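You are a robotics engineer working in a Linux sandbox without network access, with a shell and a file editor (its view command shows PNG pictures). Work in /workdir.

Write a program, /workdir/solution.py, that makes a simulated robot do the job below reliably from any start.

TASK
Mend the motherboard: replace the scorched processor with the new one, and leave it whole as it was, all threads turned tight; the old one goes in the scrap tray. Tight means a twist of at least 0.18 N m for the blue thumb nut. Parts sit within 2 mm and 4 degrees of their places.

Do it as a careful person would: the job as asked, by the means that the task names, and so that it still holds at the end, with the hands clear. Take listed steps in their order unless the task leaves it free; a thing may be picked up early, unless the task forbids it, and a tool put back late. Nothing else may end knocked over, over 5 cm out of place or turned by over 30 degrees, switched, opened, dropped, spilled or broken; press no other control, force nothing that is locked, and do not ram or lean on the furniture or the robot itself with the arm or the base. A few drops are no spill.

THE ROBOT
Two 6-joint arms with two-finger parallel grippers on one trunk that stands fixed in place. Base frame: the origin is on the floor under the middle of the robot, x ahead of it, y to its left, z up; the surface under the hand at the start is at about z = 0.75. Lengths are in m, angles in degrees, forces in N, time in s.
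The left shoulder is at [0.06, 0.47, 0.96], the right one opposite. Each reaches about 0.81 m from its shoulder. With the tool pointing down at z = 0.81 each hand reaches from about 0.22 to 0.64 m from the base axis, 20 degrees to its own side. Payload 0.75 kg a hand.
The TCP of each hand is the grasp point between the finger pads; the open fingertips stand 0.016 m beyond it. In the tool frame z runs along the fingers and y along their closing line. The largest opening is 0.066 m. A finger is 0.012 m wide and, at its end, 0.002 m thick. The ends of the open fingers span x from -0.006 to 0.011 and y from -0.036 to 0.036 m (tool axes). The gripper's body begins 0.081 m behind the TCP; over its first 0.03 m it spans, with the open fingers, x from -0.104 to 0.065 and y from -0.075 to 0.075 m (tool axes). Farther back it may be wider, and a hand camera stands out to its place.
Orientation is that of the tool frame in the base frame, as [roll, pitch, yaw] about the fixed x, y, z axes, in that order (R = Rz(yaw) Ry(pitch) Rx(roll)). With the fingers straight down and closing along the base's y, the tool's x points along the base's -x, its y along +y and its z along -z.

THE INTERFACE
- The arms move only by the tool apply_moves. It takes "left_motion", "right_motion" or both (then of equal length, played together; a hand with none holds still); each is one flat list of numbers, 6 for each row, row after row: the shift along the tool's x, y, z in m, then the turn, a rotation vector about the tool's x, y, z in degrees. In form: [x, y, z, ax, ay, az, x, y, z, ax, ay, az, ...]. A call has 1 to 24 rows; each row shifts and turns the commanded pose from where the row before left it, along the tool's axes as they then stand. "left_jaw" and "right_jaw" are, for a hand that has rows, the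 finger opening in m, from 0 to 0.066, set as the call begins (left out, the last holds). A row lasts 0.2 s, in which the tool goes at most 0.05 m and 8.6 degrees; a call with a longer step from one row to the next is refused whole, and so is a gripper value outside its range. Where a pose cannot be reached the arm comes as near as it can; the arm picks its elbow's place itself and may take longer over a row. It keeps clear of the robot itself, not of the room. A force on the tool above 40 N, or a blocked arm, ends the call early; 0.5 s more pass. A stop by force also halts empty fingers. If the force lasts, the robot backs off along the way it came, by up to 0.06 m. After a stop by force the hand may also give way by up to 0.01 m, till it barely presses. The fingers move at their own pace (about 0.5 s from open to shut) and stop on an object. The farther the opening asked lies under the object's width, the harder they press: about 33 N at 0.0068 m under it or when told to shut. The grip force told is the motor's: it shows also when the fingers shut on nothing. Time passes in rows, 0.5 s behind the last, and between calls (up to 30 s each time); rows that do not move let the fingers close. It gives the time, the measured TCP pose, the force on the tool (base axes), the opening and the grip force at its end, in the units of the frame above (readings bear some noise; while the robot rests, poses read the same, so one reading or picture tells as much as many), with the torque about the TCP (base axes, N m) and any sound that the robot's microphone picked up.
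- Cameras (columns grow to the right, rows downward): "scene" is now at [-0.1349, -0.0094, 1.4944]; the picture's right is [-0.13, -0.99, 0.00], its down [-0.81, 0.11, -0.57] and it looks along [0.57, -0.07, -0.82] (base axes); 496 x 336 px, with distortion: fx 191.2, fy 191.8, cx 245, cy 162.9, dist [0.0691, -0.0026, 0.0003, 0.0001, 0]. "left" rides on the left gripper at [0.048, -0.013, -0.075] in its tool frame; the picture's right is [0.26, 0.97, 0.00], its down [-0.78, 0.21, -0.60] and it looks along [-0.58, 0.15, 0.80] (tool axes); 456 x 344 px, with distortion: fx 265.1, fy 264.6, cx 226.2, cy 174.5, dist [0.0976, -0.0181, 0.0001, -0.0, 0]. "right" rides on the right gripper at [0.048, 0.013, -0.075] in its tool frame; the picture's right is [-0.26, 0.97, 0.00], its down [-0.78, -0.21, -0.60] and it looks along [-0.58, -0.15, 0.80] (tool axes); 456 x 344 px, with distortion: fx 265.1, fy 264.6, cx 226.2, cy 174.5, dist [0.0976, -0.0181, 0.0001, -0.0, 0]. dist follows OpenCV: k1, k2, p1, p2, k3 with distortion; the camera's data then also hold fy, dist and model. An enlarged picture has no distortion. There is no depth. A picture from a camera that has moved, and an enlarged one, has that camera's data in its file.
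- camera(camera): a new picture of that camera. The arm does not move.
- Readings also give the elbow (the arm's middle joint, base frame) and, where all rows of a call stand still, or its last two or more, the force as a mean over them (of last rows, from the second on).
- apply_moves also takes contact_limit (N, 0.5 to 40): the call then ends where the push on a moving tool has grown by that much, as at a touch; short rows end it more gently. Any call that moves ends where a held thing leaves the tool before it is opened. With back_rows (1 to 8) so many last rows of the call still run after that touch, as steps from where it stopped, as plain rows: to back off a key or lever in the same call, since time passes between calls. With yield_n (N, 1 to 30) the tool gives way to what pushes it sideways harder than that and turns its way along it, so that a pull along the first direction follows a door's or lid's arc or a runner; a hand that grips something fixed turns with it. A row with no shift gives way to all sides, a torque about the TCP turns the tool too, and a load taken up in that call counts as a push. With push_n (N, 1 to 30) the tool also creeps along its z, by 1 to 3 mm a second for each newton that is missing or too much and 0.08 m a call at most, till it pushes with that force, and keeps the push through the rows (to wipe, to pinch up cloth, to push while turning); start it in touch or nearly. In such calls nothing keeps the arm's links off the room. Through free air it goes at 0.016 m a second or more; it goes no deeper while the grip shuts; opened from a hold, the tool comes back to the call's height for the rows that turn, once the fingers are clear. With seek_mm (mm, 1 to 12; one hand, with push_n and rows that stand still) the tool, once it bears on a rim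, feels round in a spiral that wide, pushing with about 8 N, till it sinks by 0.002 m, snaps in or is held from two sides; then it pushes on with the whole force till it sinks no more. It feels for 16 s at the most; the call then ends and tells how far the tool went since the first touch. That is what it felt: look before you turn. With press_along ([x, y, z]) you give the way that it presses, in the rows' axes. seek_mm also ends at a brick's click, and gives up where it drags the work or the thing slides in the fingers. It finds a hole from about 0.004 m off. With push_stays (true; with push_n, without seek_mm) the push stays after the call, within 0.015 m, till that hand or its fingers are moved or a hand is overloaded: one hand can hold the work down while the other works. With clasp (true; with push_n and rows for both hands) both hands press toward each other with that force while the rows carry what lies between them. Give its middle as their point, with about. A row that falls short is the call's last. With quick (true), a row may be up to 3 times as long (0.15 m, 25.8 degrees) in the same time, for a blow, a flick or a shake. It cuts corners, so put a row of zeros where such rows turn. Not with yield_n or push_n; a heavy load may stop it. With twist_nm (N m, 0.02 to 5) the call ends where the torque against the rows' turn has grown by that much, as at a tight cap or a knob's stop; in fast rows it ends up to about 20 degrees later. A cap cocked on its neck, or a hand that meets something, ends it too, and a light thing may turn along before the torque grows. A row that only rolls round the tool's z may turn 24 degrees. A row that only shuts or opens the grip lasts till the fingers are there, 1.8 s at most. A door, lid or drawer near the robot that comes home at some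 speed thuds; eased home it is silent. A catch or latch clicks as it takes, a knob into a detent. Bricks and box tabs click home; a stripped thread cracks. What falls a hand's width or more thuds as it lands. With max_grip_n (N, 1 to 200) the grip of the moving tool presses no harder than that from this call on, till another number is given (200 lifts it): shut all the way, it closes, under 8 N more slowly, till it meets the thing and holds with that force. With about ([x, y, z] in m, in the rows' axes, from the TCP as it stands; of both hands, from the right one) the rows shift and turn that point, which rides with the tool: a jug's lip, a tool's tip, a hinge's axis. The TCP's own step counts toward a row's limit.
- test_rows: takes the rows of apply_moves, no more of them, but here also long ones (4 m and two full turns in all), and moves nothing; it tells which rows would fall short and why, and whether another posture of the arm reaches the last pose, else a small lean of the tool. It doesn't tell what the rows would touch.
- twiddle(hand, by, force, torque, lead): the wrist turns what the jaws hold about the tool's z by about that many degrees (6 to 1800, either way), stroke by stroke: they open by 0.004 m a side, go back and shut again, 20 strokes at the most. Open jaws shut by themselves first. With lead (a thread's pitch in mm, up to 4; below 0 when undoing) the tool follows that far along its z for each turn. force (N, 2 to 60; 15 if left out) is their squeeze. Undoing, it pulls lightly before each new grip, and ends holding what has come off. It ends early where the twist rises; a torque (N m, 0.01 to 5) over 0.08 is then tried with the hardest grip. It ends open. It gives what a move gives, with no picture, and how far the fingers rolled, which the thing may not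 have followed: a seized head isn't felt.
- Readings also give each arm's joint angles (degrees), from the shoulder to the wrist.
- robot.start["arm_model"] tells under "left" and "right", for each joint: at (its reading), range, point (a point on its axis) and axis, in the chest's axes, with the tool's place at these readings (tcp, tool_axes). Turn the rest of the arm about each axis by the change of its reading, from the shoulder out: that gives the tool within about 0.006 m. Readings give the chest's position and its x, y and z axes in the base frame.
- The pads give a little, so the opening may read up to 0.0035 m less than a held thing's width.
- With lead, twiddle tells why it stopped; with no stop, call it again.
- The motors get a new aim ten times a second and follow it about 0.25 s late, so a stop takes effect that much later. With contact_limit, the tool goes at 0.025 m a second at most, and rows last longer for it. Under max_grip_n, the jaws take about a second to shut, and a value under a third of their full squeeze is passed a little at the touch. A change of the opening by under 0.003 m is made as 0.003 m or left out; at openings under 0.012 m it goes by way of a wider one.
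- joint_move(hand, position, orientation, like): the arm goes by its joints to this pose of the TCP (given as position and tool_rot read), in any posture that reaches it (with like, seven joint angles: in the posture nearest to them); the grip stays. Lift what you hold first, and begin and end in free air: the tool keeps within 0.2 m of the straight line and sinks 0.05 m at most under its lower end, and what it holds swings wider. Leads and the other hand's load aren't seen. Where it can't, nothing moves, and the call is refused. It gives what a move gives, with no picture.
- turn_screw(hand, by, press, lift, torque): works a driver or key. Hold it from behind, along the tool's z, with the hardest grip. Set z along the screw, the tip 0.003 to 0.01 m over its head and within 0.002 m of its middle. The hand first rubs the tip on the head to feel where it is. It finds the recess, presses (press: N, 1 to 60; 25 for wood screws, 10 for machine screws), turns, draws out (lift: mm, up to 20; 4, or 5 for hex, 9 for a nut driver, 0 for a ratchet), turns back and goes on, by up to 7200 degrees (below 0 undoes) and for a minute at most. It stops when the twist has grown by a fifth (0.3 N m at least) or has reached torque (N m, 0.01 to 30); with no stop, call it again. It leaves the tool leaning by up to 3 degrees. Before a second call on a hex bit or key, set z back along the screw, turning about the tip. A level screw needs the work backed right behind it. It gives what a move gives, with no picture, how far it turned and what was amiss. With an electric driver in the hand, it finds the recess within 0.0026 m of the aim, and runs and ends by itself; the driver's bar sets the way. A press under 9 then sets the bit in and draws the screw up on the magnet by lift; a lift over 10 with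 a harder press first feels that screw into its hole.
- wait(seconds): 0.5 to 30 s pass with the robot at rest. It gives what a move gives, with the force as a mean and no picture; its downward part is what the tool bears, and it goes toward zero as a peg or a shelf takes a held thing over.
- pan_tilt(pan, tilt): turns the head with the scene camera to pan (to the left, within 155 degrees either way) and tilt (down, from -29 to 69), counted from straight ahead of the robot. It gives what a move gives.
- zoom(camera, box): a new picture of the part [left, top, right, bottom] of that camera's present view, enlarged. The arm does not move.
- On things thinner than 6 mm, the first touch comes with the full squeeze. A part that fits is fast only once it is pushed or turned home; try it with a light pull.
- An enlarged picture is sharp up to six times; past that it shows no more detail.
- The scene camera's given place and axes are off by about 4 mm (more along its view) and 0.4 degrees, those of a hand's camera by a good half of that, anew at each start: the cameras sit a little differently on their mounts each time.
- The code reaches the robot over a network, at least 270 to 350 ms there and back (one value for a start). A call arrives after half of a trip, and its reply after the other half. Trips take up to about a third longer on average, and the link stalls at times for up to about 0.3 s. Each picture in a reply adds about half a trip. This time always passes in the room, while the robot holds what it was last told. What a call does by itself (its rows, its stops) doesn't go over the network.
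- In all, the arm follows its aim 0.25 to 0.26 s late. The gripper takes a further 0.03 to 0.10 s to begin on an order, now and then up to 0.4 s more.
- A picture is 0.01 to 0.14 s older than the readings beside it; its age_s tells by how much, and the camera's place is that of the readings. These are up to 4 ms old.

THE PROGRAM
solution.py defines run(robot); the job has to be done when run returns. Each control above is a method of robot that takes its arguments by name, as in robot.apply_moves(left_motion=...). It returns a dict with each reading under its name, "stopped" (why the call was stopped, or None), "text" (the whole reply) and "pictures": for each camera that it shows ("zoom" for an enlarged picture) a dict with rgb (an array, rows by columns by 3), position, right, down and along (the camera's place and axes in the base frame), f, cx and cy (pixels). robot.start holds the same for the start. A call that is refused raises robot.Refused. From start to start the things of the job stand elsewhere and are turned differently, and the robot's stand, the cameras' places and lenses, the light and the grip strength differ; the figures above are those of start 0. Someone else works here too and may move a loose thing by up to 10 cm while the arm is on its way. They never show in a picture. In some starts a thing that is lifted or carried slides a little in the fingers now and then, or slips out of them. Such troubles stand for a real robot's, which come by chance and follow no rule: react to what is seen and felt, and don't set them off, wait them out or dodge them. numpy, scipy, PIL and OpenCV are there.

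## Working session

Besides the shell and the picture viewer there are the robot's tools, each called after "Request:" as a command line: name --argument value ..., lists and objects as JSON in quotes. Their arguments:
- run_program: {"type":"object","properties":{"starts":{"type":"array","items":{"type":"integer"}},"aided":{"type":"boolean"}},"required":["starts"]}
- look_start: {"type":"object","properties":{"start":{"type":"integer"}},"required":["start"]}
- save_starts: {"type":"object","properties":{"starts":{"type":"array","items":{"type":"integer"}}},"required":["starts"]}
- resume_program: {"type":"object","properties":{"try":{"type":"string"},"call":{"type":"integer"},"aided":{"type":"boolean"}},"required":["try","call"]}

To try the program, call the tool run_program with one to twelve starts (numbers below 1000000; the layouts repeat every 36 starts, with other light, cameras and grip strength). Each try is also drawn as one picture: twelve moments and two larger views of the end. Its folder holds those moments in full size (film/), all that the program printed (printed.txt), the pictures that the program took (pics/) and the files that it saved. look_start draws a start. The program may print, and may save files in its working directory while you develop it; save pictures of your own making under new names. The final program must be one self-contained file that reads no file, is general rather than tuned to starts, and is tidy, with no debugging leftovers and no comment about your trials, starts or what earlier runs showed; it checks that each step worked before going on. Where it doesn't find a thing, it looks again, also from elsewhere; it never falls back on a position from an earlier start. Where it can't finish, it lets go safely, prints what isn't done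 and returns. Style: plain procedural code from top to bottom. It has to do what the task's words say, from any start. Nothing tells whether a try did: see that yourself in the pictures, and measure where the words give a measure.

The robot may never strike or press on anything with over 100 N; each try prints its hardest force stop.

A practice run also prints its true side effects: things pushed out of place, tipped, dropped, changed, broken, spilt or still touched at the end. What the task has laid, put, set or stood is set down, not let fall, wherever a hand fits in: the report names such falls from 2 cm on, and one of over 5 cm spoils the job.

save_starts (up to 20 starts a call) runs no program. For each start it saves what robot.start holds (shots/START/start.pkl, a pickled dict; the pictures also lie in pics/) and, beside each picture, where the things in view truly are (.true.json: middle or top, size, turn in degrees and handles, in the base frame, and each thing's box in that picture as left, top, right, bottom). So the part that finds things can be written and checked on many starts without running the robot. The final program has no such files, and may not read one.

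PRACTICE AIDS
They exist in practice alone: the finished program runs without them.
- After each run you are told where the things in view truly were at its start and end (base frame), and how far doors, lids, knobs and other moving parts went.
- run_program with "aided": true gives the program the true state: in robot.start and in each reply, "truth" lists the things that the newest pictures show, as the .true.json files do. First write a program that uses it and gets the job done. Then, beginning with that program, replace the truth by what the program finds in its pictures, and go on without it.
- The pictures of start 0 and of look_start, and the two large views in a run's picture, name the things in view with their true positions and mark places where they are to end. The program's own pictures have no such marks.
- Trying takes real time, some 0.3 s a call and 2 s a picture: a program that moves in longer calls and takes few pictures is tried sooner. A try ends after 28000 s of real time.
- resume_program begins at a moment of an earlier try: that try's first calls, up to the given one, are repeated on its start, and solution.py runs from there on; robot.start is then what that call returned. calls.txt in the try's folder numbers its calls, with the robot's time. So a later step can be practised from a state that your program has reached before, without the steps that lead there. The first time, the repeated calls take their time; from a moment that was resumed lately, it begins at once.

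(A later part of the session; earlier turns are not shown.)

```bash
cd /workdir && ls && wc -l src/*.py && cat solution.py && cat build.py && cat src/a_base.py
```

```text
X.pkl
Xf.pkl
__pycache__
build.py
geo.py
kin.py
layouts.pkl
lib.py
mont.py
obs.pkl
pics
plot.py
reach.py
rect.py
runs
shots
solution.py
src
start0
summ.py
t1.py
t10.py
t11.py
t12.py
t13.py
t14.py
t15.py
t16.py
t17.py
t18.py
t19.py
t2.py
t3.py
t4.py
t5.py
t6.py
t7.py
t8.py
t9.py
views.pkl
vis.py
vw.py
  216 src/a_base.py
  165 src/b_board.py
  326 src/c_arm.py
  191 src/d_things.py
  309 src/e_handling.py
  158 src/f_nuts.py
  108 src/g_job.py
   63 src/z_dev.py
 1536 total
import sys;sys.path.insert(0,'/workdir')
import lib
def run(robot): lib.dev_run(robot)
import glob,sys
s=''.join(open(f).read() for f in sorted(glob.glob('/workdir/src/*.py')))
open('/workdir/lib.py','w').write(s)
"""Replace the scorched processor of a motherboard.

The joint readings are too rough for this work, so each hand finds its true pose from the
speckled print of the circuit board, which the head camera photographs first.
Poses are 4x4 matrices; lengths are in m and angles in rad.
"""
import cv2
import numpy as np
from numpy.linalg import inv, norm
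from scipy.optimize import least_squares
from scipy.spatial.transform import Rotation

DEG = np.pi / 180
TABLE_Z = 0.75

# The board's frame: origin under the socket, x along the studs, y toward the ports.
PCB_Z = 0.7686
PCB = (-0.1, 0.1, -0.095, 0.085, PCB_Z, PCB_Z)
SCREWS = np.array([[x, y, PCB_Z + 0.0009] for x in (-0.09, 0.09) for y in (-0.085, 0.075)])
LABEL = np.array([-0.06, -0.08, PCB_Z])
STUD_X = 0.066
STUD_TOP = 0.794
NUT_TOP = 0.801
FITTINGS = [(-0.069, 0.069, -0.068, -0.052, PCB_Z, 0.772), (-0.05, 0.046, 0.042, 0.064, PCB_Z, 0.778),
            (-0.067, 0.071, 0.066, 0.081, PCB_Z, 0.779), (-0.03, 0.03, -0.026, 0.026, PCB_Z, 0.778)]
COOLER = [(-0.03, 0.03, -0.027, 0.027, 0.779, 0.814), (-0.077, 0.077, -0.012, 0.012, 0.783, 0.786),
          (-0.077, -0.055, -0.011, 0.011, 0.786, NUT_TOP), (0.055, 0.077, -0.011, 0.011, 0.786, NUT_TOP)]

# "Tool" poses have the tool's axes, but their origin lies midway between the ends of the fingers.
TIPS = np.array([[1, 0, 0, 0.0044], [0, 1, 0, 0], [0, 0, 1, 0.016], [0, 0, 0, 1.0]])
REAL_JOINTS = [0, 1, 3, 4, 5, 6]


# ---------------------------------------------------------------- geometry

def pose(shift=(0, 0, 0), turn=(0, 0, 0)):
    T = np.eye(4)
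    T[:3, :3] = cv2.Rodrigues(np.array(turn, float))[0]
    T[:3, 3] = shift
    return T


def level(position, yaw):
    return pose(position, (0, 0, yaw))


def raised(T, height):
    return pose((0, 0, height)) @ T


def transform(T, points):
    return np.asarray(points, float) @ T[:3, :3].T + T[:3, 3]


def turn_of(T):
    return Rotation.from_matrix(T[:3, :3]).as_rotvec()


def yaw_of(T):
    return np.arctan2(T[1, 0] - T[0, 1], T[0, 0] + T[1, 1])


def tilt_of(T):
    return np.arccos(np.clip(T[2, 2], -1, 1))


def wrap(angle):
    return (angle + np.pi) % (2 * np.pi) - np.pi


def gap(A, B):
    """Shift and turn, in the outer axes, that lead from pose A to pose B."""
    return np.r_[B[:3, 3] - A[:3, 3], turn_of(B[:3, :3] @ A[:3, :3].T)]


def nudged(T, step):
    """The inverse of gap: nudged(A, gap(A, B)) is B."""
    U = pose(turn=step[3:]) @ T
    U[:3, 3] = T[:3, 3] + step[:3]
    return U


def hand_down(point, heading, lean=0.0):
    """Tool pose with its camera looking along heading and its fingers leaning out that way."""
    return level(point, heading) @ pose(turn=(0, np.pi - lean, 0))


def heading_of(T):
    return np.arctan2(-T[0, 1], T[1, 1])


# ---------------------------------------------------------------- pictures

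def stated_pose(pic):
    T = pose(pic["position"])
    T[:3, :3] = Rotation.from_matrix(np.column_stack([pic["right"], pic["down"], pic["along"]])).as_matrix()
    return T


def project(pic, cam, points):
    Q = transform(inv(cam), points)
    z = np.maximum(Q[..., 2], 1e-3)
    x, y = Q[..., 0] / z, Q[..., 1] / z
    k = pic.get("dist", np.zeros(5))
    r2 = np.minimum(x * x + y * y, 2.0)
    s = 1 + k[0] * r2 + k[1] * r2 * r2
    u = x * s + 2 * k[2] * x * y + k[3] * (r2 + 2 * x * x)
    v = y * s + 2 * k[3] * x * y + k[2] * (r2 + 2 * y * y)
    return np.stack([pic["cx"] + pic["f"] * u, pic["cy"] + pic.get("fy", pic["f"]) * v], -1)


def rays(pic, cam, pixels):
    K = np.array([[pic["f"], 0, pic["cx"]], [0, pic.get("fy", pic["f"]), pic["cy"]], [0, 0, 1.0]])
    dist = np.asarray(pic.get("dist", np.zeros(5)), float)
    n = cv2.undistortPoints(np.array(pixels, float).reshape(-1, 1, 2), K, dist).reshape(-1, 2)
    return np.column_stack([n, np.ones(len(n))]) @ cam[:3, :3].T


def on_plane(pic, cam, pixels, z):
    d = rays(pic, cam, pixels)
    return cam[:3, 3] + d * ((z - cam[2, 3]) / d[:, 2])[:, None]


def sample(image, pixels):
    pixels = pixels.astype(np.float32)
    return cv2.remap(image, pixels[..., 0], pixels[..., 1], cv2.INTER_LINEAR)


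def from_above(pic, cam, image, middle, half, step):
    """The image as it lies on the level square round `middle`; columns follow x and rows y."""
    g = np.arange(-half, half + step / 2, step)
    x, y = np.meshgrid(g, g)
    return sample(image, project(pic, cam, np.stack([x, y, 0 * x], -1) + middle))


def grey(pic):
    return pic["rgb"].astype(np.float32) @ np.float32([0.3, 0.59, 0.11])


def peak(scores):
    """Sub-pixel place and height of the best score; height 0 if it lies on the border."""
    _, best, _, (x, y) = cv2.minMaxLoc(scores)
    if not (0 < x < scores.shape[1] - 1 and 0 < y < scores.shape[0] - 1):
        return np.array([x, y], float), 0.0
    a, b, c = np.array([scores[y, x - 1:x + 2], scores[y - 1:y + 2, x]]).T
    return np.array([x, y]) + 0.5 * (a - c) / np.minimum(a - 2 * b + c, -1e-9), best


def box_points(box, grow=0.0):
    return np.array([[x, y, z] for x in np.linspace(box[0] - grow, box[1] + grow, 5)
                     for y in (box[2] - grow, box[3] + grow) for z in box[4:]])


def hull_mask(pic, cam, solids):
    mask = np.zeros(pic["rgb"].shape[:2], np.uint8)
    for points in solids:
        pixels = np.clip(project(pic, cam, points), -5000, 5000).round().astype(np.int32)
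        cv2.fillConvexPoly(mask, cv2.convexHull(pixels), 1)
    return mask


def blobs(mask, least):
    """Pixels (column, row) of each patch of the mask that has at least so many, largest first."""
    count, labels, stats, _ = cv2.connectedComponentsWithStats(mask.astype(np.uint8))
    order = sorted(range(1, count), key=lambda i: -stats[i, 4])
    return [np.argwhere(labels == i)[:, ::-1] for i in order if stats[i, 4] >= least]


def solve_pose(residuals, start, prior, spread):
    """The pose near `start` with the least residuals, held to `prior` within the six spreads."""
    def cost(step):
        T = nudged(start, step)
        r = residuals(T)
        return np.r_[r / (1 + r * r) ** 0.33, gap(prior, T) / spread]
    fit = least_squares(cost, np.zeros(6), x_scale=[1e-3] * 3 + [1e-2] * 3, max_nfev=25, ftol=1e-4)
    return nudged(start, fit.x)


def blueness(pic):
    """Above 0 on the blue of the thumb nuts."""
    r, g, b = cv2.split(cv2.GaussianBlur(pic["rgb"].astype(np.float32), (0, 0), 0.7))
    return (b - 0.5 * (r + g)) / (b + 60) - 0.29


def polyline(corners, spacing, trim=0.0):
    """Points along a chain of corners, with its direction at each."""
    points, directions = [], []
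    for a, b in zip(np.asarray(corners, float)[:-1], np.asarray(corners, float)[1:]):
        length = norm(b - a)
        for s in np.linspace(trim, length - trim, max(2, round(length / spacing))):
            points.append(a + (b - a) * s / length)
            directions.append((b - a) / length)
    return np.array(points), np.array(directions)


def edge_normals(pic, cam, points, directions, outward):
    """Pixels of edge points, and the edge's normals there, pointing out of the thing."""
    pixels = project(pic, cam, points)
    normals = (project(pic, cam, points + 1e-4 * directions) - pixels)[:, ::-1] * [1, -1]
    side = np.sign(((project(pic, cam, points + 1e-4 * outward) - pixels) * normals).sum(1))
    return pixels, normals * (side / np.maximum(norm(normals, axis=1), 1e-12))[:, None]


def find_edges(image, pixels, normals, reach):
    """Along each normal, the pixel at which the image falls most steeply, and how steeply."""
    steps = np.arange(-reach - 1.5, reach + 1.6, 0.5)
    line = pixels[:, None] + steps[:, None] * normals[:, None]
    profile = sum(sample(image, line + s * normals[:, None, ::-1] * [1, -1]) for s in (-1, 0, 1)) / 3
    fall = profile[:, :-4] - profile[:, 4:]
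    steps, rows = steps[2:-2], np.arange(len(pixels))
    best = (fall * (1 - 0.3 * (steps / (reach + 1)) ** 2))[:, 1:-1].argmax(1) + 1
    a, b, c = (fall[rows, best + k] for k in (-1, 0, 1))
    offset = steps[best] + np.clip(0.25 * (a - c) / np.minimum(a - 2 * b + c, -1e-9), -0.5, 0.5)
    found = pixels + offset[:, None] * normals
    inside = ((found > 4) & (found < np.array(image.shape[1::-1]) - 5)).all(1)
    return found, b * inside
```

```bash
cd /workdir && cat src/b_board.py
```

```text
# ---------------------------------------------------------------- the board as a landmark

MAP_STEP, MAP_HALF = 0.0005, 0.13
MATCH_STAGES = [(28, 44, 2.2, 5.0), (16, 8, 1.2, 2.0), (12, 4, 1.0, 1.2)]


def enlarged(robot, camera, whole, cam, points):
    """A new, enlarged picture of that part of a camera's whole picture which holds the points."""
    pixels, size = project(whole, cam, points), np.array(whole["rgb"].shape[1::-1])
    low = np.clip(pixels.min(0), 0, size - 30)
    high = np.clip(pixels.max(0), low + 20, size)
    return robot.zoom(camera=camera, box=[*low.tolist(), *high.tolist()])["pictures"]["zoom"]


def scene_zoom(world, points):
    return enlarged(world["robot"], "scene", world["overview"], world["eye"], points)


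def find_blue(pic, cam, z):
    """Middles of the nut-sized blue things whose middle is at height z."""
    found = []
    for pixels in blobs(cv2.morphologyEx(np.uint8(blueness(pic) > 0), cv2.MORPH_OPEN, np.ones((3, 3))), 12):
        middle = on_plane(pic, cam, pixels.mean(0), z)[0]
        if 0.00028 < len(pixels) * (transform(inv(cam), middle)[2] / pic["f"]) ** 2 < 0.0011:
            found.append(middle)
    return found


def board_from_nuts(pic, cam):
    nuts = find_blue(pic, cam, NUT_TOP - 0.0075)
    pairs = [(a, b) for a in nuts for b in nuts if abs(norm(a - b) - 2 * STUD_X) < 0.008]
    boards = [level([*(a + b)[:2] / 2, 0], np.arctan2(*(b - a)[1::-1])) for a, b in pairs]
    return max(boards, default=None,
               key=lambda B: from_above(pic, inv(B) @ cam, grey(pic), LABEL, 0.005, 0.001).mean()
               - from_above(pic, inv(B) @ cam, grey(pic), LABEL * [-0.5, 1, 1], 0.005, 0.001).mean())


def view_from_screws(pic, cam):
    """The head camera's pose in the board's frame, refined on the four corner screws."""
    step = 0.00025
    radius = np.hypot(*np.mgrid[-16:17, -16:17]) * step
    ring = cv2.GaussianBlur(np.float32((radius > 0.0013) & (radius < 0.0028)), (0, 0), 1.5)
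    seen = []
    for screw in SCREWS:
        patch = from_above(pic, cam, grey(pic), screw, 40 * step, step)
        place, score = peak(cv2.matchTemplate(patch, ring, cv2.TM_CCOEFF_NORMED))
        if score < 0.4:
            return None
        seen.append(project(pic, cam, screw + [*(place - 24) * step, 0]))
    cam = solve_pose(lambda T: (project(pic, T, SCREWS) - seen).ravel() / 0.15,
                     cam, cam, [0.05, 0.05, 0.005, 0.007, 0.007, 0.05])
    return cam if np.abs(project(pic, cam, SCREWS) - seen).max() < 0.8 else None


def speck_map(world, view, cam):
    """The small bright marks of the board seen from above, and where they are in plain view."""
    pic = view["pic"]
    hidden = view["hidden"] | hull_mask(pic, cam, [box_points(box, 0.001) for box in world["raised"]])
    layers = np.dstack([cv2.GaussianBlur(grey(pic), (0, 0), 0.6), np.float32(1 - hidden)])
    top, free = cv2.split(from_above(pic, cam, layers, (0, 0, PCB_Z), MAP_HALF, MAP_STEP))
    return cv2.morphologyEx(top, cv2.MORPH_TOPHAT, np.ones((9, 9))) * (free > 0.99), free > 0.99


def match_specks(world, view, cam, size, reach, blur):
    """Points of the board's print and the pixels at which this view shows them."""
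    known, known_free = world["specks"]
    seen, seen_free = speck_map(world, view, cam)
    free = known_free & seen_free
    known, seen = (cv2.GaussianBlur(m * (free | (reach > 20)), (0, 0), blur) for m in (known, seen))
    zero, span, wide = round(MAP_HALF / MAP_STEP), np.arange(-size, size + 1), size + reach
    points, shifts = [], []
    for i in range(zero - 180 + size, zero + 161 - size, size * 2 // 3):
        for j in range(zero - 190 + size, zero + 191 - size, size * 2 // 3):
            window = np.s_[i - size:i + size + 1, j - size:j + size + 1]
            patch = known[window]
            if free[window].mean() < 0.5 or patch.std() < 2.5:
                continue
            area = seen[i - wide:i + wide + 1, j - wide:j + wide + 1]
            place, score = peak(cv2.matchTemplate(area, patch, cv2.TM_CCOEFF_NORMED))
            if score > (0.4 if reach > 20 else 0.65):
                w = np.maximum(patch - patch.mean(), 0) ** 2
                middle = np.array([j + w.sum(0) @ span / w.sum(), i + w.sum(1) @ span / w.sum()])
                points.append([*(middle - zero) * MAP_STEP, PCB_Z])
                shifts.append([*(place - reach) * MAP_STEP, 0])
    points, shifts = np.reshape(points, (-1, 3)), np.reshape(shifts, (-1, 3))
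    return points, project(view["pic"], cam, points + shifts)


def match_board(world, view, cam, guess, spread, stages):
    """The camera's pose in the board's frame, and how many patches of the print agree with it."""
    pic = view["pic"]
    for size, reach, blur, tolerance in stages:
        points, pixels = match_specks(world, view, cam, size, reach, blur)
        if len(points) < 4:
            return cam, 0
        now = project(pic, cam, points)
        slopes = np.stack([(project(pic, nudged(cam, s / 100), points) - now) * 100 for s in np.diag(spread)], -1)
        picks = np.random.default_rng(0).integers(len(points), size=(300, 4))
        picks[:100, 1:] = picks[:100, :1]
        A, b = slopes[picks].reshape(300, 8, 6), (pixels - now)[picks].reshape(300, 8, 1)
        At = A.transpose(0, 2, 1)
        tries = np.linalg.solve(At @ A + tolerance * np.eye(6), At @ b)[..., 0]
        agree = norm(np.einsum("nij,kj->kni", slopes, tries) - (pixels - now), axis=2) < tolerance
        good = agree[np.argmax(agree.sum(1) - 0.2 * (tries ** 2).sum(1))]
        if good.sum() < 3:
            return cam, 0
        cam = solve_pose(lambda T: (project(pic, T, points[good]) - pixels[good]).ravel() / (0.6 * tolerance),
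                         cam, guess, spread)
    return cam, good.sum() * (good.mean() > 0.6)


def camera_from_board(world, view, search):
    """A hand camera's true pose, or None; with search, the view's own may be several degrees off."""
    guess = inv(world["board"]) @ view["cam"]
    spread = [0.01] * 3 + [3 * DEG] * 3 if search else [0.003] * 3 + [0.3 * DEG, 0.3 * DEG, DEG]
    tries = [(guess, MATCH_STAGES[1:]), (guess, MATCH_STAGES)]
    if search:
        tries += [(nudged(guess, [0, 0, 0, 0.08 * np.cos(a), 0.08 * np.sin(a), 0]), MATCH_STAGES)
                  for a in np.arange(6) * np.pi / 3]
    for start, stages in tries:
        cam, count = match_board(world, view, start, guess, spread, stages)
        if count >= 8 and norm(gap(start, cam) * [1, 1, 1, 0.1, 0.1, 0.1]) > 0.002:
            cam, count = match_board(world, view, cam, guess, spread, MATCH_STAGES[1:])
        view["count"] = count  # trace(
        if count >= (70 if search else 20):
            return world["board"] @ cam
    return None


def map_board(world):
    """Photograph the board from the head, update its place and add what shows to the map of its print."""
    view = dict(pic=scene_zoom(world, transform(world["board"], box_points(PCB, 0.004))), hidden=0)
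    cam = view_from_screws(view["pic"], inv(world["board"]) @ world["eye"])
    keep(None, dict(view, cam=cam))
    if cam is None:
        return False
    seen, free = speck_map(world, view, cam)
    if "specks" in world:
        known, known_free = world["specks"]
        world["specks"] = np.where(known_free, known, seen), known_free | free
        moved = world["eye"] @ inv(cam)
        middle = on_plane(view["pic"], world["eye"], project(view["pic"], cam, (0, 0, PCB_Z)), PCB_Z)[0]
        world["board"] = level(middle * [1, 1, 0], yaw_of(moved))
    else:
        world.update(eye=world["board"] @ cam, specks=(seen, free))
    return True


def find_board(world):
    robot = world["robot"]
    world["raised"] = FITTINGS + COOLER
    for pan, tilt in ((0, 52), (0, 46), (20, 52), (-20, 52)):
        robot.pan_tilt(pan=pan, tilt=tilt)
        robot.wait(seconds=0.5)
        world["overview"] = robot.camera(camera="scene")["pictures"]["scene"]
        eye = world["eye"] = stated_pose(world["overview"])
        area = transform(level((0, 0, 0), pan * DEG), box_points((0.22, 0.7, -0.45, 0.45, TABLE_Z, TABLE_Z)))
        board = board_from_nuts(scene_zoom(world, area), eye)
        if board is not None:
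            world["board"] = board_from_nuts(scene_zoom(world, transform(board, box_points(PCB))), eye)
            if world["board"] is not None and map_board(world):
                return
    raise RuntimeError("the motherboard was not found")
```

```bash
cd /workdir && cat src/c_arm.py
```

```text
# ---------------------------------------------------------------- the arms

# A joint rests beyond its command by its sag, give or take its friction; both grow with the arm's reach.
SAG = np.radians([[0, -0.22, 0.4, 0, 0, 0], [0, 2.7, 0, 0, 0, 0]])
FRICTION = np.radians([[0.13, 0.05, 0.38, 0.12, 0.16, 0.11], [0, 1.62, 0, 0, 0, 0]])
TRIM_LIMIT = np.radians([0.2, 0.9, 0.4, 0.25, 0.3, 0.3])
TRIM_GAIN = np.array([0.4, 0.6, 0.15, 0.3, 0.3, 0.4])
PLUMB = -1.18 * DEG  # the lean that puts the wrist right over the fingertips
CARRY_Z = 0.84


def new_arm(world, name):
    start = world["robot"].start
    model, chest = start["arm_model"][name], np.array(start["chest position"])
    home = pose(chest + model["tcp"])
    home[:3, :3] = Rotation.from_matrix(np.transpose(model["tool_axes"])).as_matrix()
    axes = np.array(model["axis"])[REAL_JOINTS]
    arm = dict(name=name, robot=world["robot"], home=home @ TIPS, axes=axes / norm(axes, axis=1)[:, None],
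               pivots=np.array(model["point"])[REAL_JOINTS] + chest,
               home_joints=np.radians(model["at"])[REAL_JOINTS], limits=np.radians(model["range"])[REAL_JOINTS],
               error=(np.zeros(6), 0.0), trim=np.zeros((2, 6)), adrift=True)
    take_readings(arm, start)
    arm["aim"] = arm["read"]
    return arm


def take_readings(arm, reply):
    name = arm["name"]
    arm["read"] = pose(reply[name + "_position"],
                       Rotation.from_euler("xyz", reply[name + "_tool_rot"], degrees=True).as_rotvec()) @ TIPS
    joints = np.radians(reply[name + "_joint angles"])[REAL_JOINTS]
    T, J = forward(arm, joints)
    noise = np.diag([0.03] * 3 + [2.0] * 3)
    arm["joints"] = joints + J.T @ np.linalg.solve(J @ J.T + noise, gap(T, arm["read"]))
    arm["opening"] = reply[name + "_grip_width"]
    arm["reply"] = reply
    odd(reply)  # trace(


def forward(arm, joints):
    """The tool's pose and the Jacobian at these joint angles."""
    T, axes, pivots = np.eye(4), [], []
    for axis, pivot, angle in zip(arm["axes"], arm["pivots"], joints - arm["home_joints"]):
        axes.append(T[:3, :3] @ axis)
        pivots.append(transform(T, pivot))
        turn = pose(turn=axis * angle)
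        turn[:3, 3] = pivot - turn[:3, :3] @ pivot
        T = T @ turn
    T = T @ arm["home"]
    return T, np.vstack([np.cross(axes, T[:3, 3] - pivots).T, np.transpose(axes)])


def joints_for(arm, T, joints):
    """The joint angles, near the given ones, that bring the tool to T."""
    for _ in range(12):
        now, J = forward(arm, joints)
        step = J.T @ np.linalg.solve(J @ J.T + 1e-5 * np.eye(6), gap(now, T))
        joints = joints + np.clip(step, -0.3, 0.3)
        if norm(step) < 1e-4:
            break
    return joints


def bearing(arm, point):
    away = np.asarray(point)[:2] - arm["pivots"][1, :2]
    return np.arctan2(away[1], away[0])


def distance(arm, points):
    return norm(np.asarray(points)[..., :2] - arm["pivots"][1, :2], axis=-1)


def stretch(arm, T):
    """Distance from shoulder to wrist with the tool at T."""
    wrist = transform(inv(arm["home"]), arm["pivots"][4])
    return norm(transform(T, wrist) - arm["pivots"][1])


def anchor(arm):
    """Rows count from the commanded pose, which is known again after a move by the joints."""
    T = raised(arm["aim"], 0.004)
    angles = Rotation.from_matrix(T[:3, :3]).as_euler("xyz", degrees=True)
    try:
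        take_readings(arm, arm["robot"].joint_move(hand=arm["name"], position=(T @ inv(TIPS))[:3, 3].tolist(),
                                                   orientation=angles.tolist()))
    except arm["robot"].Refused:
        return
    arm["adrift"] = bool(arm["reply"]["stopped"])
    arm["aim"] = arm["read"] if arm["adrift"] else T


def misreading(arm, point):
    """What has to be added to a reading near this point to give the true tool pose."""
    error, where = arm["error"]
    swing = level((0, 0, 0), bearing(arm, point) - where)
    return np.r_[error[:3], swing[:3, :3] @ error[3:]]


def tool(arm):
    return nudged(arm["read"], misreading(arm, arm["read"][:3, 3]))


def as_read(arm, T):
    return nudged(T, -misreading(arm, T[:3, 3]))


def line_to(start, end, stride=0.03, swing=7 * DEG):
    way = gap(start, end)
    count = int(max(norm(way[:3]) / stride, norm(way[3:]) / swing)) + 1
    return [nudged(start, way * (k + 1) / count) for k in range(count)]


def send(arm, poses, jaw=None, **options):
    """Command the poses in turn; returns why the arm stopped early, or None."""
    name, swing = arm["name"], (24 if "quick" in options else 8.3) * DEG
    aims = [aim for last, T in zip([arm["aim"]] + poses, poses) for aim in line_to(last, T, 0.04, swing)]
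    for first in range(0, len(aims), 24):
        rows = []
        for aim in aims[first:first + 24]:
            step = TIPS @ inv(arm["aim"]) @ aim @ inv(TIPS)
            rows += [*step[:3, 3], *turn_of(step) / DEG]
            arm["aim"] = aim
        if jaw is not None:
            options[name + "_jaw"] = float(jaw)
        take_readings(arm, arm["robot"].apply_moves(**{name + "_motion": [float(x) for x in rows]}, **options))
        if arm["reply"]["stopped"]:
            arm.update(aim=arm["read"], adrift=True)
            return arm["reply"]["stopped"]
    return None


def set_jaw(arm, opening, rows=3, **options):
    return send(arm, [arm["aim"]] * rows, jaw=opening, **options)


def travel(arm, target):
    """Go through free air to a true pose, turning the way that the wrist's stops allow."""
    if arm["adrift"]:
        anchor(arm)
    arm["trim"] = arm["trim"] / 2
    ends = [arm["aim"], raised(as_read(arm, target), 0.003 + 0.06 * distance(arm, target[:3, 3]) ** 2)]
    rolls = [wrap(heading_of(T) - bearing(arm, T[:3, 3])) for T in ends]
    tilts = [pose(T[:3, 3]) @ inv(level(T[:3, 3], heading_of(T))) @ T for T in ends]
    way, path = gap(*tilts), []
    sweep = abs(rolls[1] - rolls[0]) + abs(bearing(arm, ends[1][:3, 3]) - bearing(arm, ends[0][:3, 3]))
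    count = int(max(norm(way[:3]) / 0.03, (sweep + norm(way[3:])) / (6.5 * DEG))) + 1
    for share in np.arange(1, count + 1) / count:
        T = nudged(tilts[0], way * share)
        path.append(nudged(T, [0, 0, 0, 0, 0, bearing(arm, T[:3, 3]) + rolls[0] + share * (rolls[1] - rolls[0])]))
    return send(arm, path)


def drive(arm, goals, free=True, **options):
    """Lead the joints through the goals, each commanded ahead by its friction, and let them rest at the last."""
    reach = np.array([1, distance(arm, arm["read"][:3, 3])])
    lag = reach @ SAG + np.outer([1, -1], reach @ FRICTION) + arm["trim"]
    way, commands = np.zeros(6), []
    for last, goal in zip([arm["joints"]] + goals, goals):
        way = np.where(np.abs(goal - last) > 0.02 * DEG, np.sign(goal - last), way)
        commands.append(goal - lag.mean(0) + way * (lag[0] - lag[1]) / 2)
    commands += [commands[-1]] * 2 + [goals[-1] - lag.mean(0)]
    stopped = send(arm, [forward(arm, joints)[0] for joints in commands], **options)
    if free and not stopped:
        trim = arm["trim"] + TRIM_GAIN * np.array([way < 0, way > 0]) * (arm["joints"] - goals[-1])
        arm["trim"] = np.clip(trim, -TRIM_LIMIT, TRIM_LIMIT)
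    return stopped


def follow(arm, path, **options):
    goals = [arm["joints"]]
    for T in path:
        goals.append(joints_for(arm, as_read(arm, T), goals[-1]))
    return drive(arm, goals[1:], **options)


def fine_step(arm, target):
    """The turn of shoulder and wrist that gives the target's place and heading; the tool tilts a little."""
    step = np.zeros(6)
    J = forward(arm, arm["joints"])[1]
    step[[1, 3, 4, 5]] = np.linalg.solve(J[[0, 1, 2, 5]][:, [1, 3, 4, 5]], gap(tool(arm), target)[[0, 1, 2, 5]])
    return step


def steer(arm, target, within=0.001, rounds=4):
    """Bring the tool to a near target; the wrist makes the finest shifts."""
    for _ in range(rounds):
        miss = gap(tool(arm), target)
        if (np.abs(miss) > [0.003, 0.003, 0.005, DEG, DEG, 3 * DEG]).any():
            follow(arm, line_to(tool(arm), target, 0.008))
        else:
            step = fine_step(arm, target)
            step[1] *= abs(miss[2]) > max(within, 0.0012)
            if norm(step * [0, 1, 0, 0.21, 0.21, 0.06]) < within:
                return
            drive(arm, [arm["joints"] + step])
        trace("steer", gap(tool(arm), target), fine_step(arm, target)[3:] * 210, arm["reply"]["time_s"])


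def dip(arm, depth):
    """The turn of the shoulder that lowers the tool so far; against a stop, each mm gives about 0.6 N."""
    return np.eye(6)[1] * -depth / forward(arm, arm["joints"])[1][2, 1]


def probe(arm, depth):
    """Try gently to go down (or up) so far, without pushing sideways; returns how far the tool went."""
    height = arm["read"][2, 3]
    drive(arm, [arm["joints"] + dip(arm, depth * share) for share in (0.5, 1)], free=False)
    trace("probe %.1f -> %.1f" % (depth * 1e3, (height - arm["read"][2, 3]) * 1e3), tool(arm)[:3, 3] * 1e3)
    return height - arm["read"][2, 3]


def over(arm, target, height):
    """The pose from which a dip of the shoulder alone leads to the target."""
    away = target[:3, 3] - arm["pivots"][1]
    return pose(height * np.r_[-away[:2] * away[2] / (away[:2] @ away[:2]), 1]) @ target


def touch_down(arm):
    return any(probe(arm, 0.005) < 0.0012 for _ in range(8))


def rise(arm, height=CARRY_Z):
    start = tool(arm)
    low = raised(start, 0.012)
    high = raised(start, max(height - start[2, 3], 0.016))
    return follow(arm, line_to(start, low, 0.004) + line_to(low, high, 0.015))


def strain(arm, T):
    """How awkward a pose is: the elbow should stay bent, the tool upright, the wrist off its stop,
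    the camera clear of the robot's base and the gripper's body clear of the leaflet."""
    roll = abs(wrap(heading_of(T) - bearing(arm, T[:3, 3])))
    camera, nose = transform(T, [(0.044, 0, -0.09), (-0.108, 0, -0.1)])[:, 0]
    excess = [(stretch(arm, as_read(arm, T)) - 0.57) / 0.005, (np.pi - tilt_of(T)) / (5 * DEG),
              (0.235 - camera) / 0.005, (nose - 0.62) / 0.02, (roll - 150 * DEG) / DEG]
    return roll + (np.maximum(excess, 0) ** 2).sum()


def park(arm):
    home = hand_down((0.25, 0.55 * np.sign(arm["pivots"][1, 1]), 1.03), 0)
    if tool(arm)[2, 3] < CARRY_Z - 0.015:
        rise(arm)
    if norm(gap(tool(arm), home)[:3]) > 0.04:
        travel(arm, home)


def finger_edges(opening):
    """Points on the fingers' outlines as the hand camera sees them, their directions and outsides."""
    parts = []
    for s in (-1, 1):
        far, near = (np.array([x, s * opening / 2, 0]) for x in (-0.00485, 0.00485))
        back = near + [0, s * 0.0023, 0]
        for a, b, out in ((far, near, (0, -s, 0)), (far, far + [-0.0105, s * 0.0029, -0.03], (0, -s, 0)),
                          (back, back + [0.0061, s * 0.0127, -0.03], (1, 0, 0))):
            points, directions = polyline([a, b], norm(b - a) / 12, 0.001)
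            parts.append(np.hstack([points, directions, np.tile(out, (len(points), 1))]))
    return np.split(np.vstack(parts), 3, axis=1)


def finger_solids(opening, grow=0.0):
    return [np.array([[x + np.sign(x) * grow, s * (opening / 2 + y), z]
                      for xs, ys, z in (((-0.005, 0.005), (-grow, 0.0023 + grow), grow),
                                        ((-0.023, 0.017), (0.004 - grow, 0.027 + grow), -0.058))
                      for x in xs for y in ys]) for s in (-1, 1)]


def calibrate_camera(arm):
    """Find where the hand camera sits on the gripper from the outlines of the fingers."""
    views = []
    for opening in (0.04, 0.066):
        set_jaw(arm, opening)
        pic = arm["robot"].camera(camera=arm["name"])["pictures"][arm["name"]]
        views.append((pic, finger_edges(arm["opening"])))
    mount = stated = inv(arm["read"]) @ stated_pose(pic)
    for reach in (30, 14, 5, 2):
        matches = []
        for pic, (points, directions, outward) in views:
            pixels, normals = edge_normals(pic, mount, points, directions, outward)
            found, strength = find_edges(-np.log(grey(pic) + 20), pixels, normals, reach)
            good = strength > 0.2
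            matches.append((pic, points[good], found[good], normals[good]))

        def misses(T):
            return np.concatenate([((project(p, T, x) - u) * n).sum(1) for p, x, u, n in matches]) / 0.3

        mount = solve_pose(misses, mount, stated, [0.004] * 3 + [0.2 * DEG] * 3)
    arm["mount"], arm["stated"] = mount, stated
    return (np.abs(misses(mount)) < 2).sum() > 115


def hand_view(arm, pic):
    return dict(pic=pic, cam=tool(arm) @ arm["mount"],
                hidden=hull_mask(pic, arm["mount"], finger_solids(arm["opening"], 0.0006)))


def close_up(arm, points):
    return hand_view(arm, enlarged(arm["robot"], arm["name"], arm["whole"], tool(arm) @ arm["mount"], points))


def look(world, arm, search=False):
    """A hand picture and the camera's pose; tells whether the board was seen well enough to fix it."""
    pic = arm["whole"] = arm["robot"].camera(camera=arm["name"])["pictures"][arm["name"]]
    view = hand_view(arm, pic)
    cam = camera_from_board(world, view, search)
    view["fixed"] = cam is not None
    if view["fixed"]:
        trace("look", view["count"], gap(tool(arm), cam @ inv(arm["mount"])))
        arm["error"] = gap(arm["read"], cam @ inv(arm["mount"])), bearing(arm, arm["read"][:3, 3])
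        view["cam"] = cam
    keep(arm, view, world)
    return view


def find_hand(world, arm):
    """Look at the board from above until the arm's true pose is known."""
    middle = world["board"][:3, 3]
    ahead = bearing(arm, middle)
    for height, turn in ((0.88, 0), (0.92, 0.4), (0.86, -0.4)):
        back = max(distance(arm, middle) - 0.53, 0.04)
        travel(arm, hand_down(middle + [-back * np.cos(ahead), -back * np.sin(ahead), height], ahead + turn))
        set_jaw(arm, 0.066, 1)
        if look(world, arm, True)["fixed"]:
            return
    raise RuntimeError("the %s hand cannot make out the board" % arm["name"])
```

```bash
cd /workdir && cat src/d_things.py
```

```text
# ---------------------------------------------------------------- the parts in pictures

# Each part's frame has its origin in the middle of its underside.
NUT_RADIUS, NUT_HEIGHT, NUT_COLLAR, NUT_BORE = 0.01255, 0.015, 0.004, 0.0033
CHIP_BASE, CHIP_HEIGHT, CHIP_RIM = 0.0011, 0.0047, 0.002
CHIP_OUTLINE = [(-0.0157, -0.01875), (0.0225, -0.01875), (0.0225, 0.01875), (-0.0225, 0.01875), (-0.0225, -0.01195)]
CHIP_LID = [(-0.0125, -0.0172), (0.0201, -0.0172), (0.0201, 0.0172), (-0.0201, 0.0172), (-0.0201, -0.0096)]
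CHIP_MARK = [(-0.0106, -0.014), (-0.0091, -0.0058), (-0.01725, -0.0071)]
SINK_HEIGHT, STRAP_TOP, FIN_PITCH = 0.035, 0.007, 0.00391


def outline(corners, z, spacing=0.002, trim=0.001):
    """Points of a level, anticlockwise polygon, its direction at each, and the way out."""
    points, directions = polyline([(*corner, z) for corner in [*corners, corners[0]]], spacing, trim)
    return np.stack([points, directions, np.cross(directions, (0, 0, 1))], 1)


def rectangle(x, y, z):
    return outline([(-x, -y), (x, -y), (x, y), (-x, y)], z)


def circle(radius, z, count):
    angles = np.arange(count) * 2 * np.pi / count
    out = np.column_stack([np.cos(angles), np.sin(angles), np.zeros(count)])
    return np.stack([radius * out + (0, 0, z), np.cross((0, 0, 1), out), out], 1)


def facing(edges, eye):
    """How far outside each edge the eye is for each metre that it is above it."""
    return ((eye - edges[:, 0]) * edges[:, 2]).sum(1) / np.maximum(eye[2] - edges[:, 0, 2], 1e-3)


def silhouette(top, depth, eye):
    edges = top.copy()
    edges[facing(top, eye) > 0, 0, 2] -= depth
    return edges


def layer(view, name):
    """The picture as one number a pixel, high where it has the named quality."""
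    if name not in view:
        r, g, b = cv2.split(cv2.GaussianBlur(view["pic"]["rgb"].astype(np.float32), (0, 0), 0.6))
        view.update(grey=grey(view["pic"]), fins=np.log(g + 20), dark=-np.log(b + 20), pale=0.5 * np.log(r + 20),
                    blue=(b - 0.5 * (r + g)) / 70,
                    green=2 * (g - np.maximum(r, b)) / (g + 40), yellow=(np.minimum(r, g) - b) / (r + 40),
                    metal=2 * (r - b) / (b + 30), red=(r - np.maximum(g, b)) / (r + 40))
    return view[name]


def nut_edges(eye):
    """For a part seen from `eye`: layers of the picture, each with the edges across which it falls."""
    return [("blue", silhouette(circle(NUT_RADIUS, NUT_HEIGHT, 60), NUT_HEIGHT - NUT_COLLAR, eye)),
            ("dark", circle(NUT_BORE, NUT_HEIGHT, 20))]


def chip_edges(eye):
    base, lid = outline(CHIP_OUTLINE, CHIP_BASE), outline(CHIP_LID, CHIP_HEIGHT)
    slope = CHIP_RIM / (CHIP_HEIGHT - CHIP_BASE)
    lid[:, 0, 2] = CHIP_BASE + CHIP_RIM / np.maximum(facing(lid, eye), slope)  # the lid's side mirrors the rim
    return [("green", silhouette(base[facing(base, eye) > -0.85 * slope], CHIP_BASE, eye)), ("pale", lid),
            ("yellow", outline(CHIP_MARK, CHIP_HEIGHT, 0.0016, 0.0015))]


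def sink_edges(eye):
    strap = silhouette(rectangle(0.077, 0.013, STRAP_TOP), 0.003, eye)
    sights = strap[:, 0] + (eye - strap[:, 0]) / norm(eye) * np.linspace(0, 0.06, 20)[:, None, None]
    strap = strap[~(np.abs(sights) < [0.033, 0.03, SINK_HEIGHT + 0.002]).all(2).any(0)]
    fin = outline([(-0.0007, -0.027), (0.0007, -0.027), (0.0007, 0.027), (-0.0007, 0.027)], SINK_HEIGHT, 0.012, 0.0007)
    fins = np.vstack([fin + np.outer([1, 0, 0], [(k - 7.5) * FIN_PITCH, 0, 0]) for k in range(16)])
    rim = np.abs(fins[:, 0, :2] * fins[:, 2, :2]).max(1) > np.where(fins[:, 2, 0], 0.0295, 0)
    far = rim & (facing(fins, eye) < 0)
    return [("metal", np.vstack([strap, fins[far]])), ("fins", fins[~rim & (np.abs(fins[:, 0, 1]) < 0.025)])]


def match_edges(view, name, pixels, normals, reach):
    """The edges of one layer near the pixels; colour is blurred, so they snap to edges of brightness."""
    found, strength = find_edges(layer(view, name), pixels, normals, reach)
    (down, fall), (up, climb) = (find_edges(layer(view, "grey"), found, s * normals, 1.5) for s in (1, -1))
    sharp = np.where((fall > climb)[:, None], down, up)
    return np.where((np.maximum(fall, climb) > 12)[:, None], sharp, found), strength > 0.07


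def fit_part(view, edges_of, guess, spread, reach=0.004):
    """The pose near the guess at which the part's edges match the picture, and the share that match."""
    pic, cam, T = view["pic"], view["cam"], guess
    scale = pic["f"] / norm(guess[:3, 3] - cam[:3, 3])
    noise = max(0.4, 0.0001 * scale)
    seen = np.ones(pic["rgb"].shape[:2], np.float32) - view["hidden"]
    for share in (1, 0.5, 0.25, 0, 0):
        matches, count, local = [], 0, inv(T) @ cam
        for name, edges in edges_of(local[:3, 3]):
            if len(edges) and (name != "fins" or share < 0.5):
                pixels, normals = edge_normals(pic, local, *edges.transpose(1, 0, 2))
                found, clear = match_edges(view, name, pixels, normals, max(share * reach * scale, 5 * noise))
                free = sample(seen, np.array([pixels, found])).min(0) > 0.99
                count += free.sum()
                matches.append(np.hstack([edges[:, 0], found, normals])[free & clear])
        points, found, normals = np.split(np.vstack(matches), [3, 5], axis=1)
        if len(points) < 12:
            return guess, 0.0

        def misses(U):
            return ((project(pic, inv(U) @ cam, points) - found) * normals).sum(1) / noise

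        T = solve_pose(misses, T, guess, spread)
    view.setdefault("drawn", []).append((project(pic, inv(T) @ cam, points), found))  # trace(
    return T, (np.abs(misses(T)) < 2.5).sum() / max(count, 40)


def nut_guesses(view, near):
    middles = find_blue(view["pic"], view["cam"], near[2] + 0.0095)
    return [level(middle - [0, 0, 0.0095], 0) for middle in sorted(middles, key=lambda middle: norm(middle - near))]


def chip_guesses(view, near):
    """Poses about the yellow marks at which a processor's rim covers much green, the likeliest first."""
    pic, cam, guesses = view["pic"], view["cam"], []
    scale = pic["f"] / norm(near - cam[:3, 3])
    green = np.exp(-(cv2.distanceTransform(np.uint8(layer(view, "green") < 0.1), cv2.DIST_L2, 3) / scale / 0.0015) ** 2)
    rim = outline(CHIP_OUTLINE, CHIP_BASE, 0.004)
    mark = np.array([*np.mean(CHIP_MARK, 0), CHIP_HEIGHT])
    rings = [rim[:, 0] + out * rim[:, 2] + [0, 0, up] - mark for out, up in ((-0.001, 0), (-0.007, 0.003), (0.005, 0))]
    heights = [near[2] + CHIP_HEIGHT, *np.arange(0.754, 0.786, 0.006)][:9 if cam[2, 3] < 1.2 else 1]
    nearby = cv2.blur(np.float32(layer(view, "green") > 0.2), (int(0.04 * scale),) * 2)
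    marks = [p.mean(0) for p in blobs(layer(view, "yellow") > 0.14, 2e-6 * scale ** 2) if len(p) < 6e-5 * scale ** 2]
    marks.sort(key=lambda pixel: -nearby[int(pixel[1]), int(pixel[0])])
    for tilt, count in ((0, 1), (0.25, 8), (0.5, 10)):
        turns = np.array([pose(turn=tilt * way[2]) @ level((0, 0, 0), yaw)
                          for way in circle(1, 0, count) for yaw in np.arange(0, 360, 6) * DEG])
        shapes = np.einsum("kij,nj->kni", turns[:, :3, :3], np.vstack(rings))
        for pixel in marks[:5]:
            places = [on_plane(pic, cam, pixel, z)[0] for z in heights]
            scores = np.array([sample(green, project(pic, cam, shapes + place)).reshape(len(turns), 3, -1).mean(2)
                               for place in places]) @ [1, -1, -0.5] - 0.1 * tilt
            i, k = np.unravel_index(scores.argmax(), scores.shape)
            guesses.append((scores[i, k], pose(places[i]) @ turns[k] @ pose(-mark)))
    view["scores"] = sorted([g[0] for g in guesses])[::-1]  # trace(
    return [T for score, T in sorted(guesses, key=lambda guess: -guess[0]) if score > 0.13][:6]


def sink_guesses(view, near):
    """The place and turn of the stripes that the fins make."""
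    pic, cam, step, half = view["pic"], view["cam"], 0.001, 0.2
    middle = near + [0, 0, SINK_HEIGHT]
    top = from_above(pic, cam, layer(view, "pale"), middle, half, step)
    top = np.clip(top - cv2.GaussianBlur(top, (0, 0), 1.5), -0.08, 0.08)
    dy, dx = np.gradient(top)
    grain = np.hypot(*[cv2.GaussianBlur(m, (0, 0), 18) for m in (dx * dx - dy * dy, 2 * dx * dy)])
    v, u = np.meshgrid(*[np.fft.fftfreq(len(top), step)] * 2, indexing="ij")
    spectrum = np.fft.fft2(top * cv2.circle(np.zeros_like(top), cv2.minMaxLoc(grain)[3], 50, 1, -1))
    power = cv2.GaussianBlur(np.abs(spectrum) ** 2, (0, 0), 1.5) * (np.abs(np.hypot(u, v) * FIN_PITCH - 1) < 0.2)
    wave = np.array([u.flat[power.argmax()], v.flat[power.argmax()]])
    stripes = np.abs(np.fft.ifft2(spectrum * np.exp(-((u - wave[0]) ** 2 + (v - wave[1]) ** 2) / 50 ** 2)))
    middle = middle + [*blobs(stripes >= 0.4 * stripes.max(), 1)[0].mean(0) * step - half, 0]
    lift = np.clip((cam[2, 3] - middle[2]) * (1 - norm(wave) * FIN_PITCH), TABLE_Z - near[2], 0.03)
    middle = on_plane(pic, cam, project(pic, cam, middle), middle[2] + lift * (cam[2, 3] < 1.2))[0]
    return [level(middle - [0, 0, SINK_HEIGHT], np.arctan2(wave[1], wave[0]))]


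def is_scorched(view, T):
    points = transform(T, [[(0.003, 0, CHIP_HEIGHT), (0, 0.002, CHIP_HEIGHT), (0.005, -0.003, CHIP_HEIGHT)],
                           [(-0.016, 0.003, CHIP_HEIGHT), (-0.016, 0.012, CHIP_HEIGHT), (0.017, 0.013, CHIP_HEIGHT)]])
    middle, border = np.median(sample(grey(view["pic"]), project(view["pic"], view["cam"], points)), 1)
    return middle < 0.6 * border


# depth: height of the fingertips in a grip; widths: the opening in a grip across the part's y and x.
NUT = dict(edges=nut_edges, guesses=nut_guesses, box=(-0.0125, 0.0125, -0.0125, 0.0125, 0, NUT_HEIGHT),
           depth=0.002, widths=(0.0245, 0.0245), alike=DEG, match=0.6)
CHIP = dict(edges=chip_edges, guesses=chip_guesses, box=(-0.0225, 0.0225, -0.019, 0.019, 0, CHIP_HEIGHT),
            depth=-0.001, widths=(0.036, 0.0435), alike=2 * np.pi, match=0.5)
SINK = dict(edges=sink_edges, guesses=sink_guesses, box=(-0.077, 0.077, -0.027, 0.027, 0, SINK_HEIGHT),
            depth=0.013, widths=(0.0535, 0.0594), alike=np.pi, match=0.55)


def facing_like(thing, T, yaw):
    """Of the poses in which the thing looks as at T, the one whose turn is nearest to yaw."""
    return T @ level((0, 0, 0), round(wrap(yaw - yaw_of(T)) / thing["alike"]) * thing["alike"])


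def is_other(world, thing, view, T):
    """Whether what shows at T is the thing's twin."""
    eye, twin = view["cam"][:3, 3], thing.get("twin")
    if thing["box"] == CHIP["box"]:
        return is_scorched(view, T) != thing["scorched"]
    if twin is None:
        return False
    sight = T[:3, 3] - eye
    return norm(np.cross(world["things"][twin]["pose"][:3, 3] - eye, sight)) < 0.015 * norm(sight)
```

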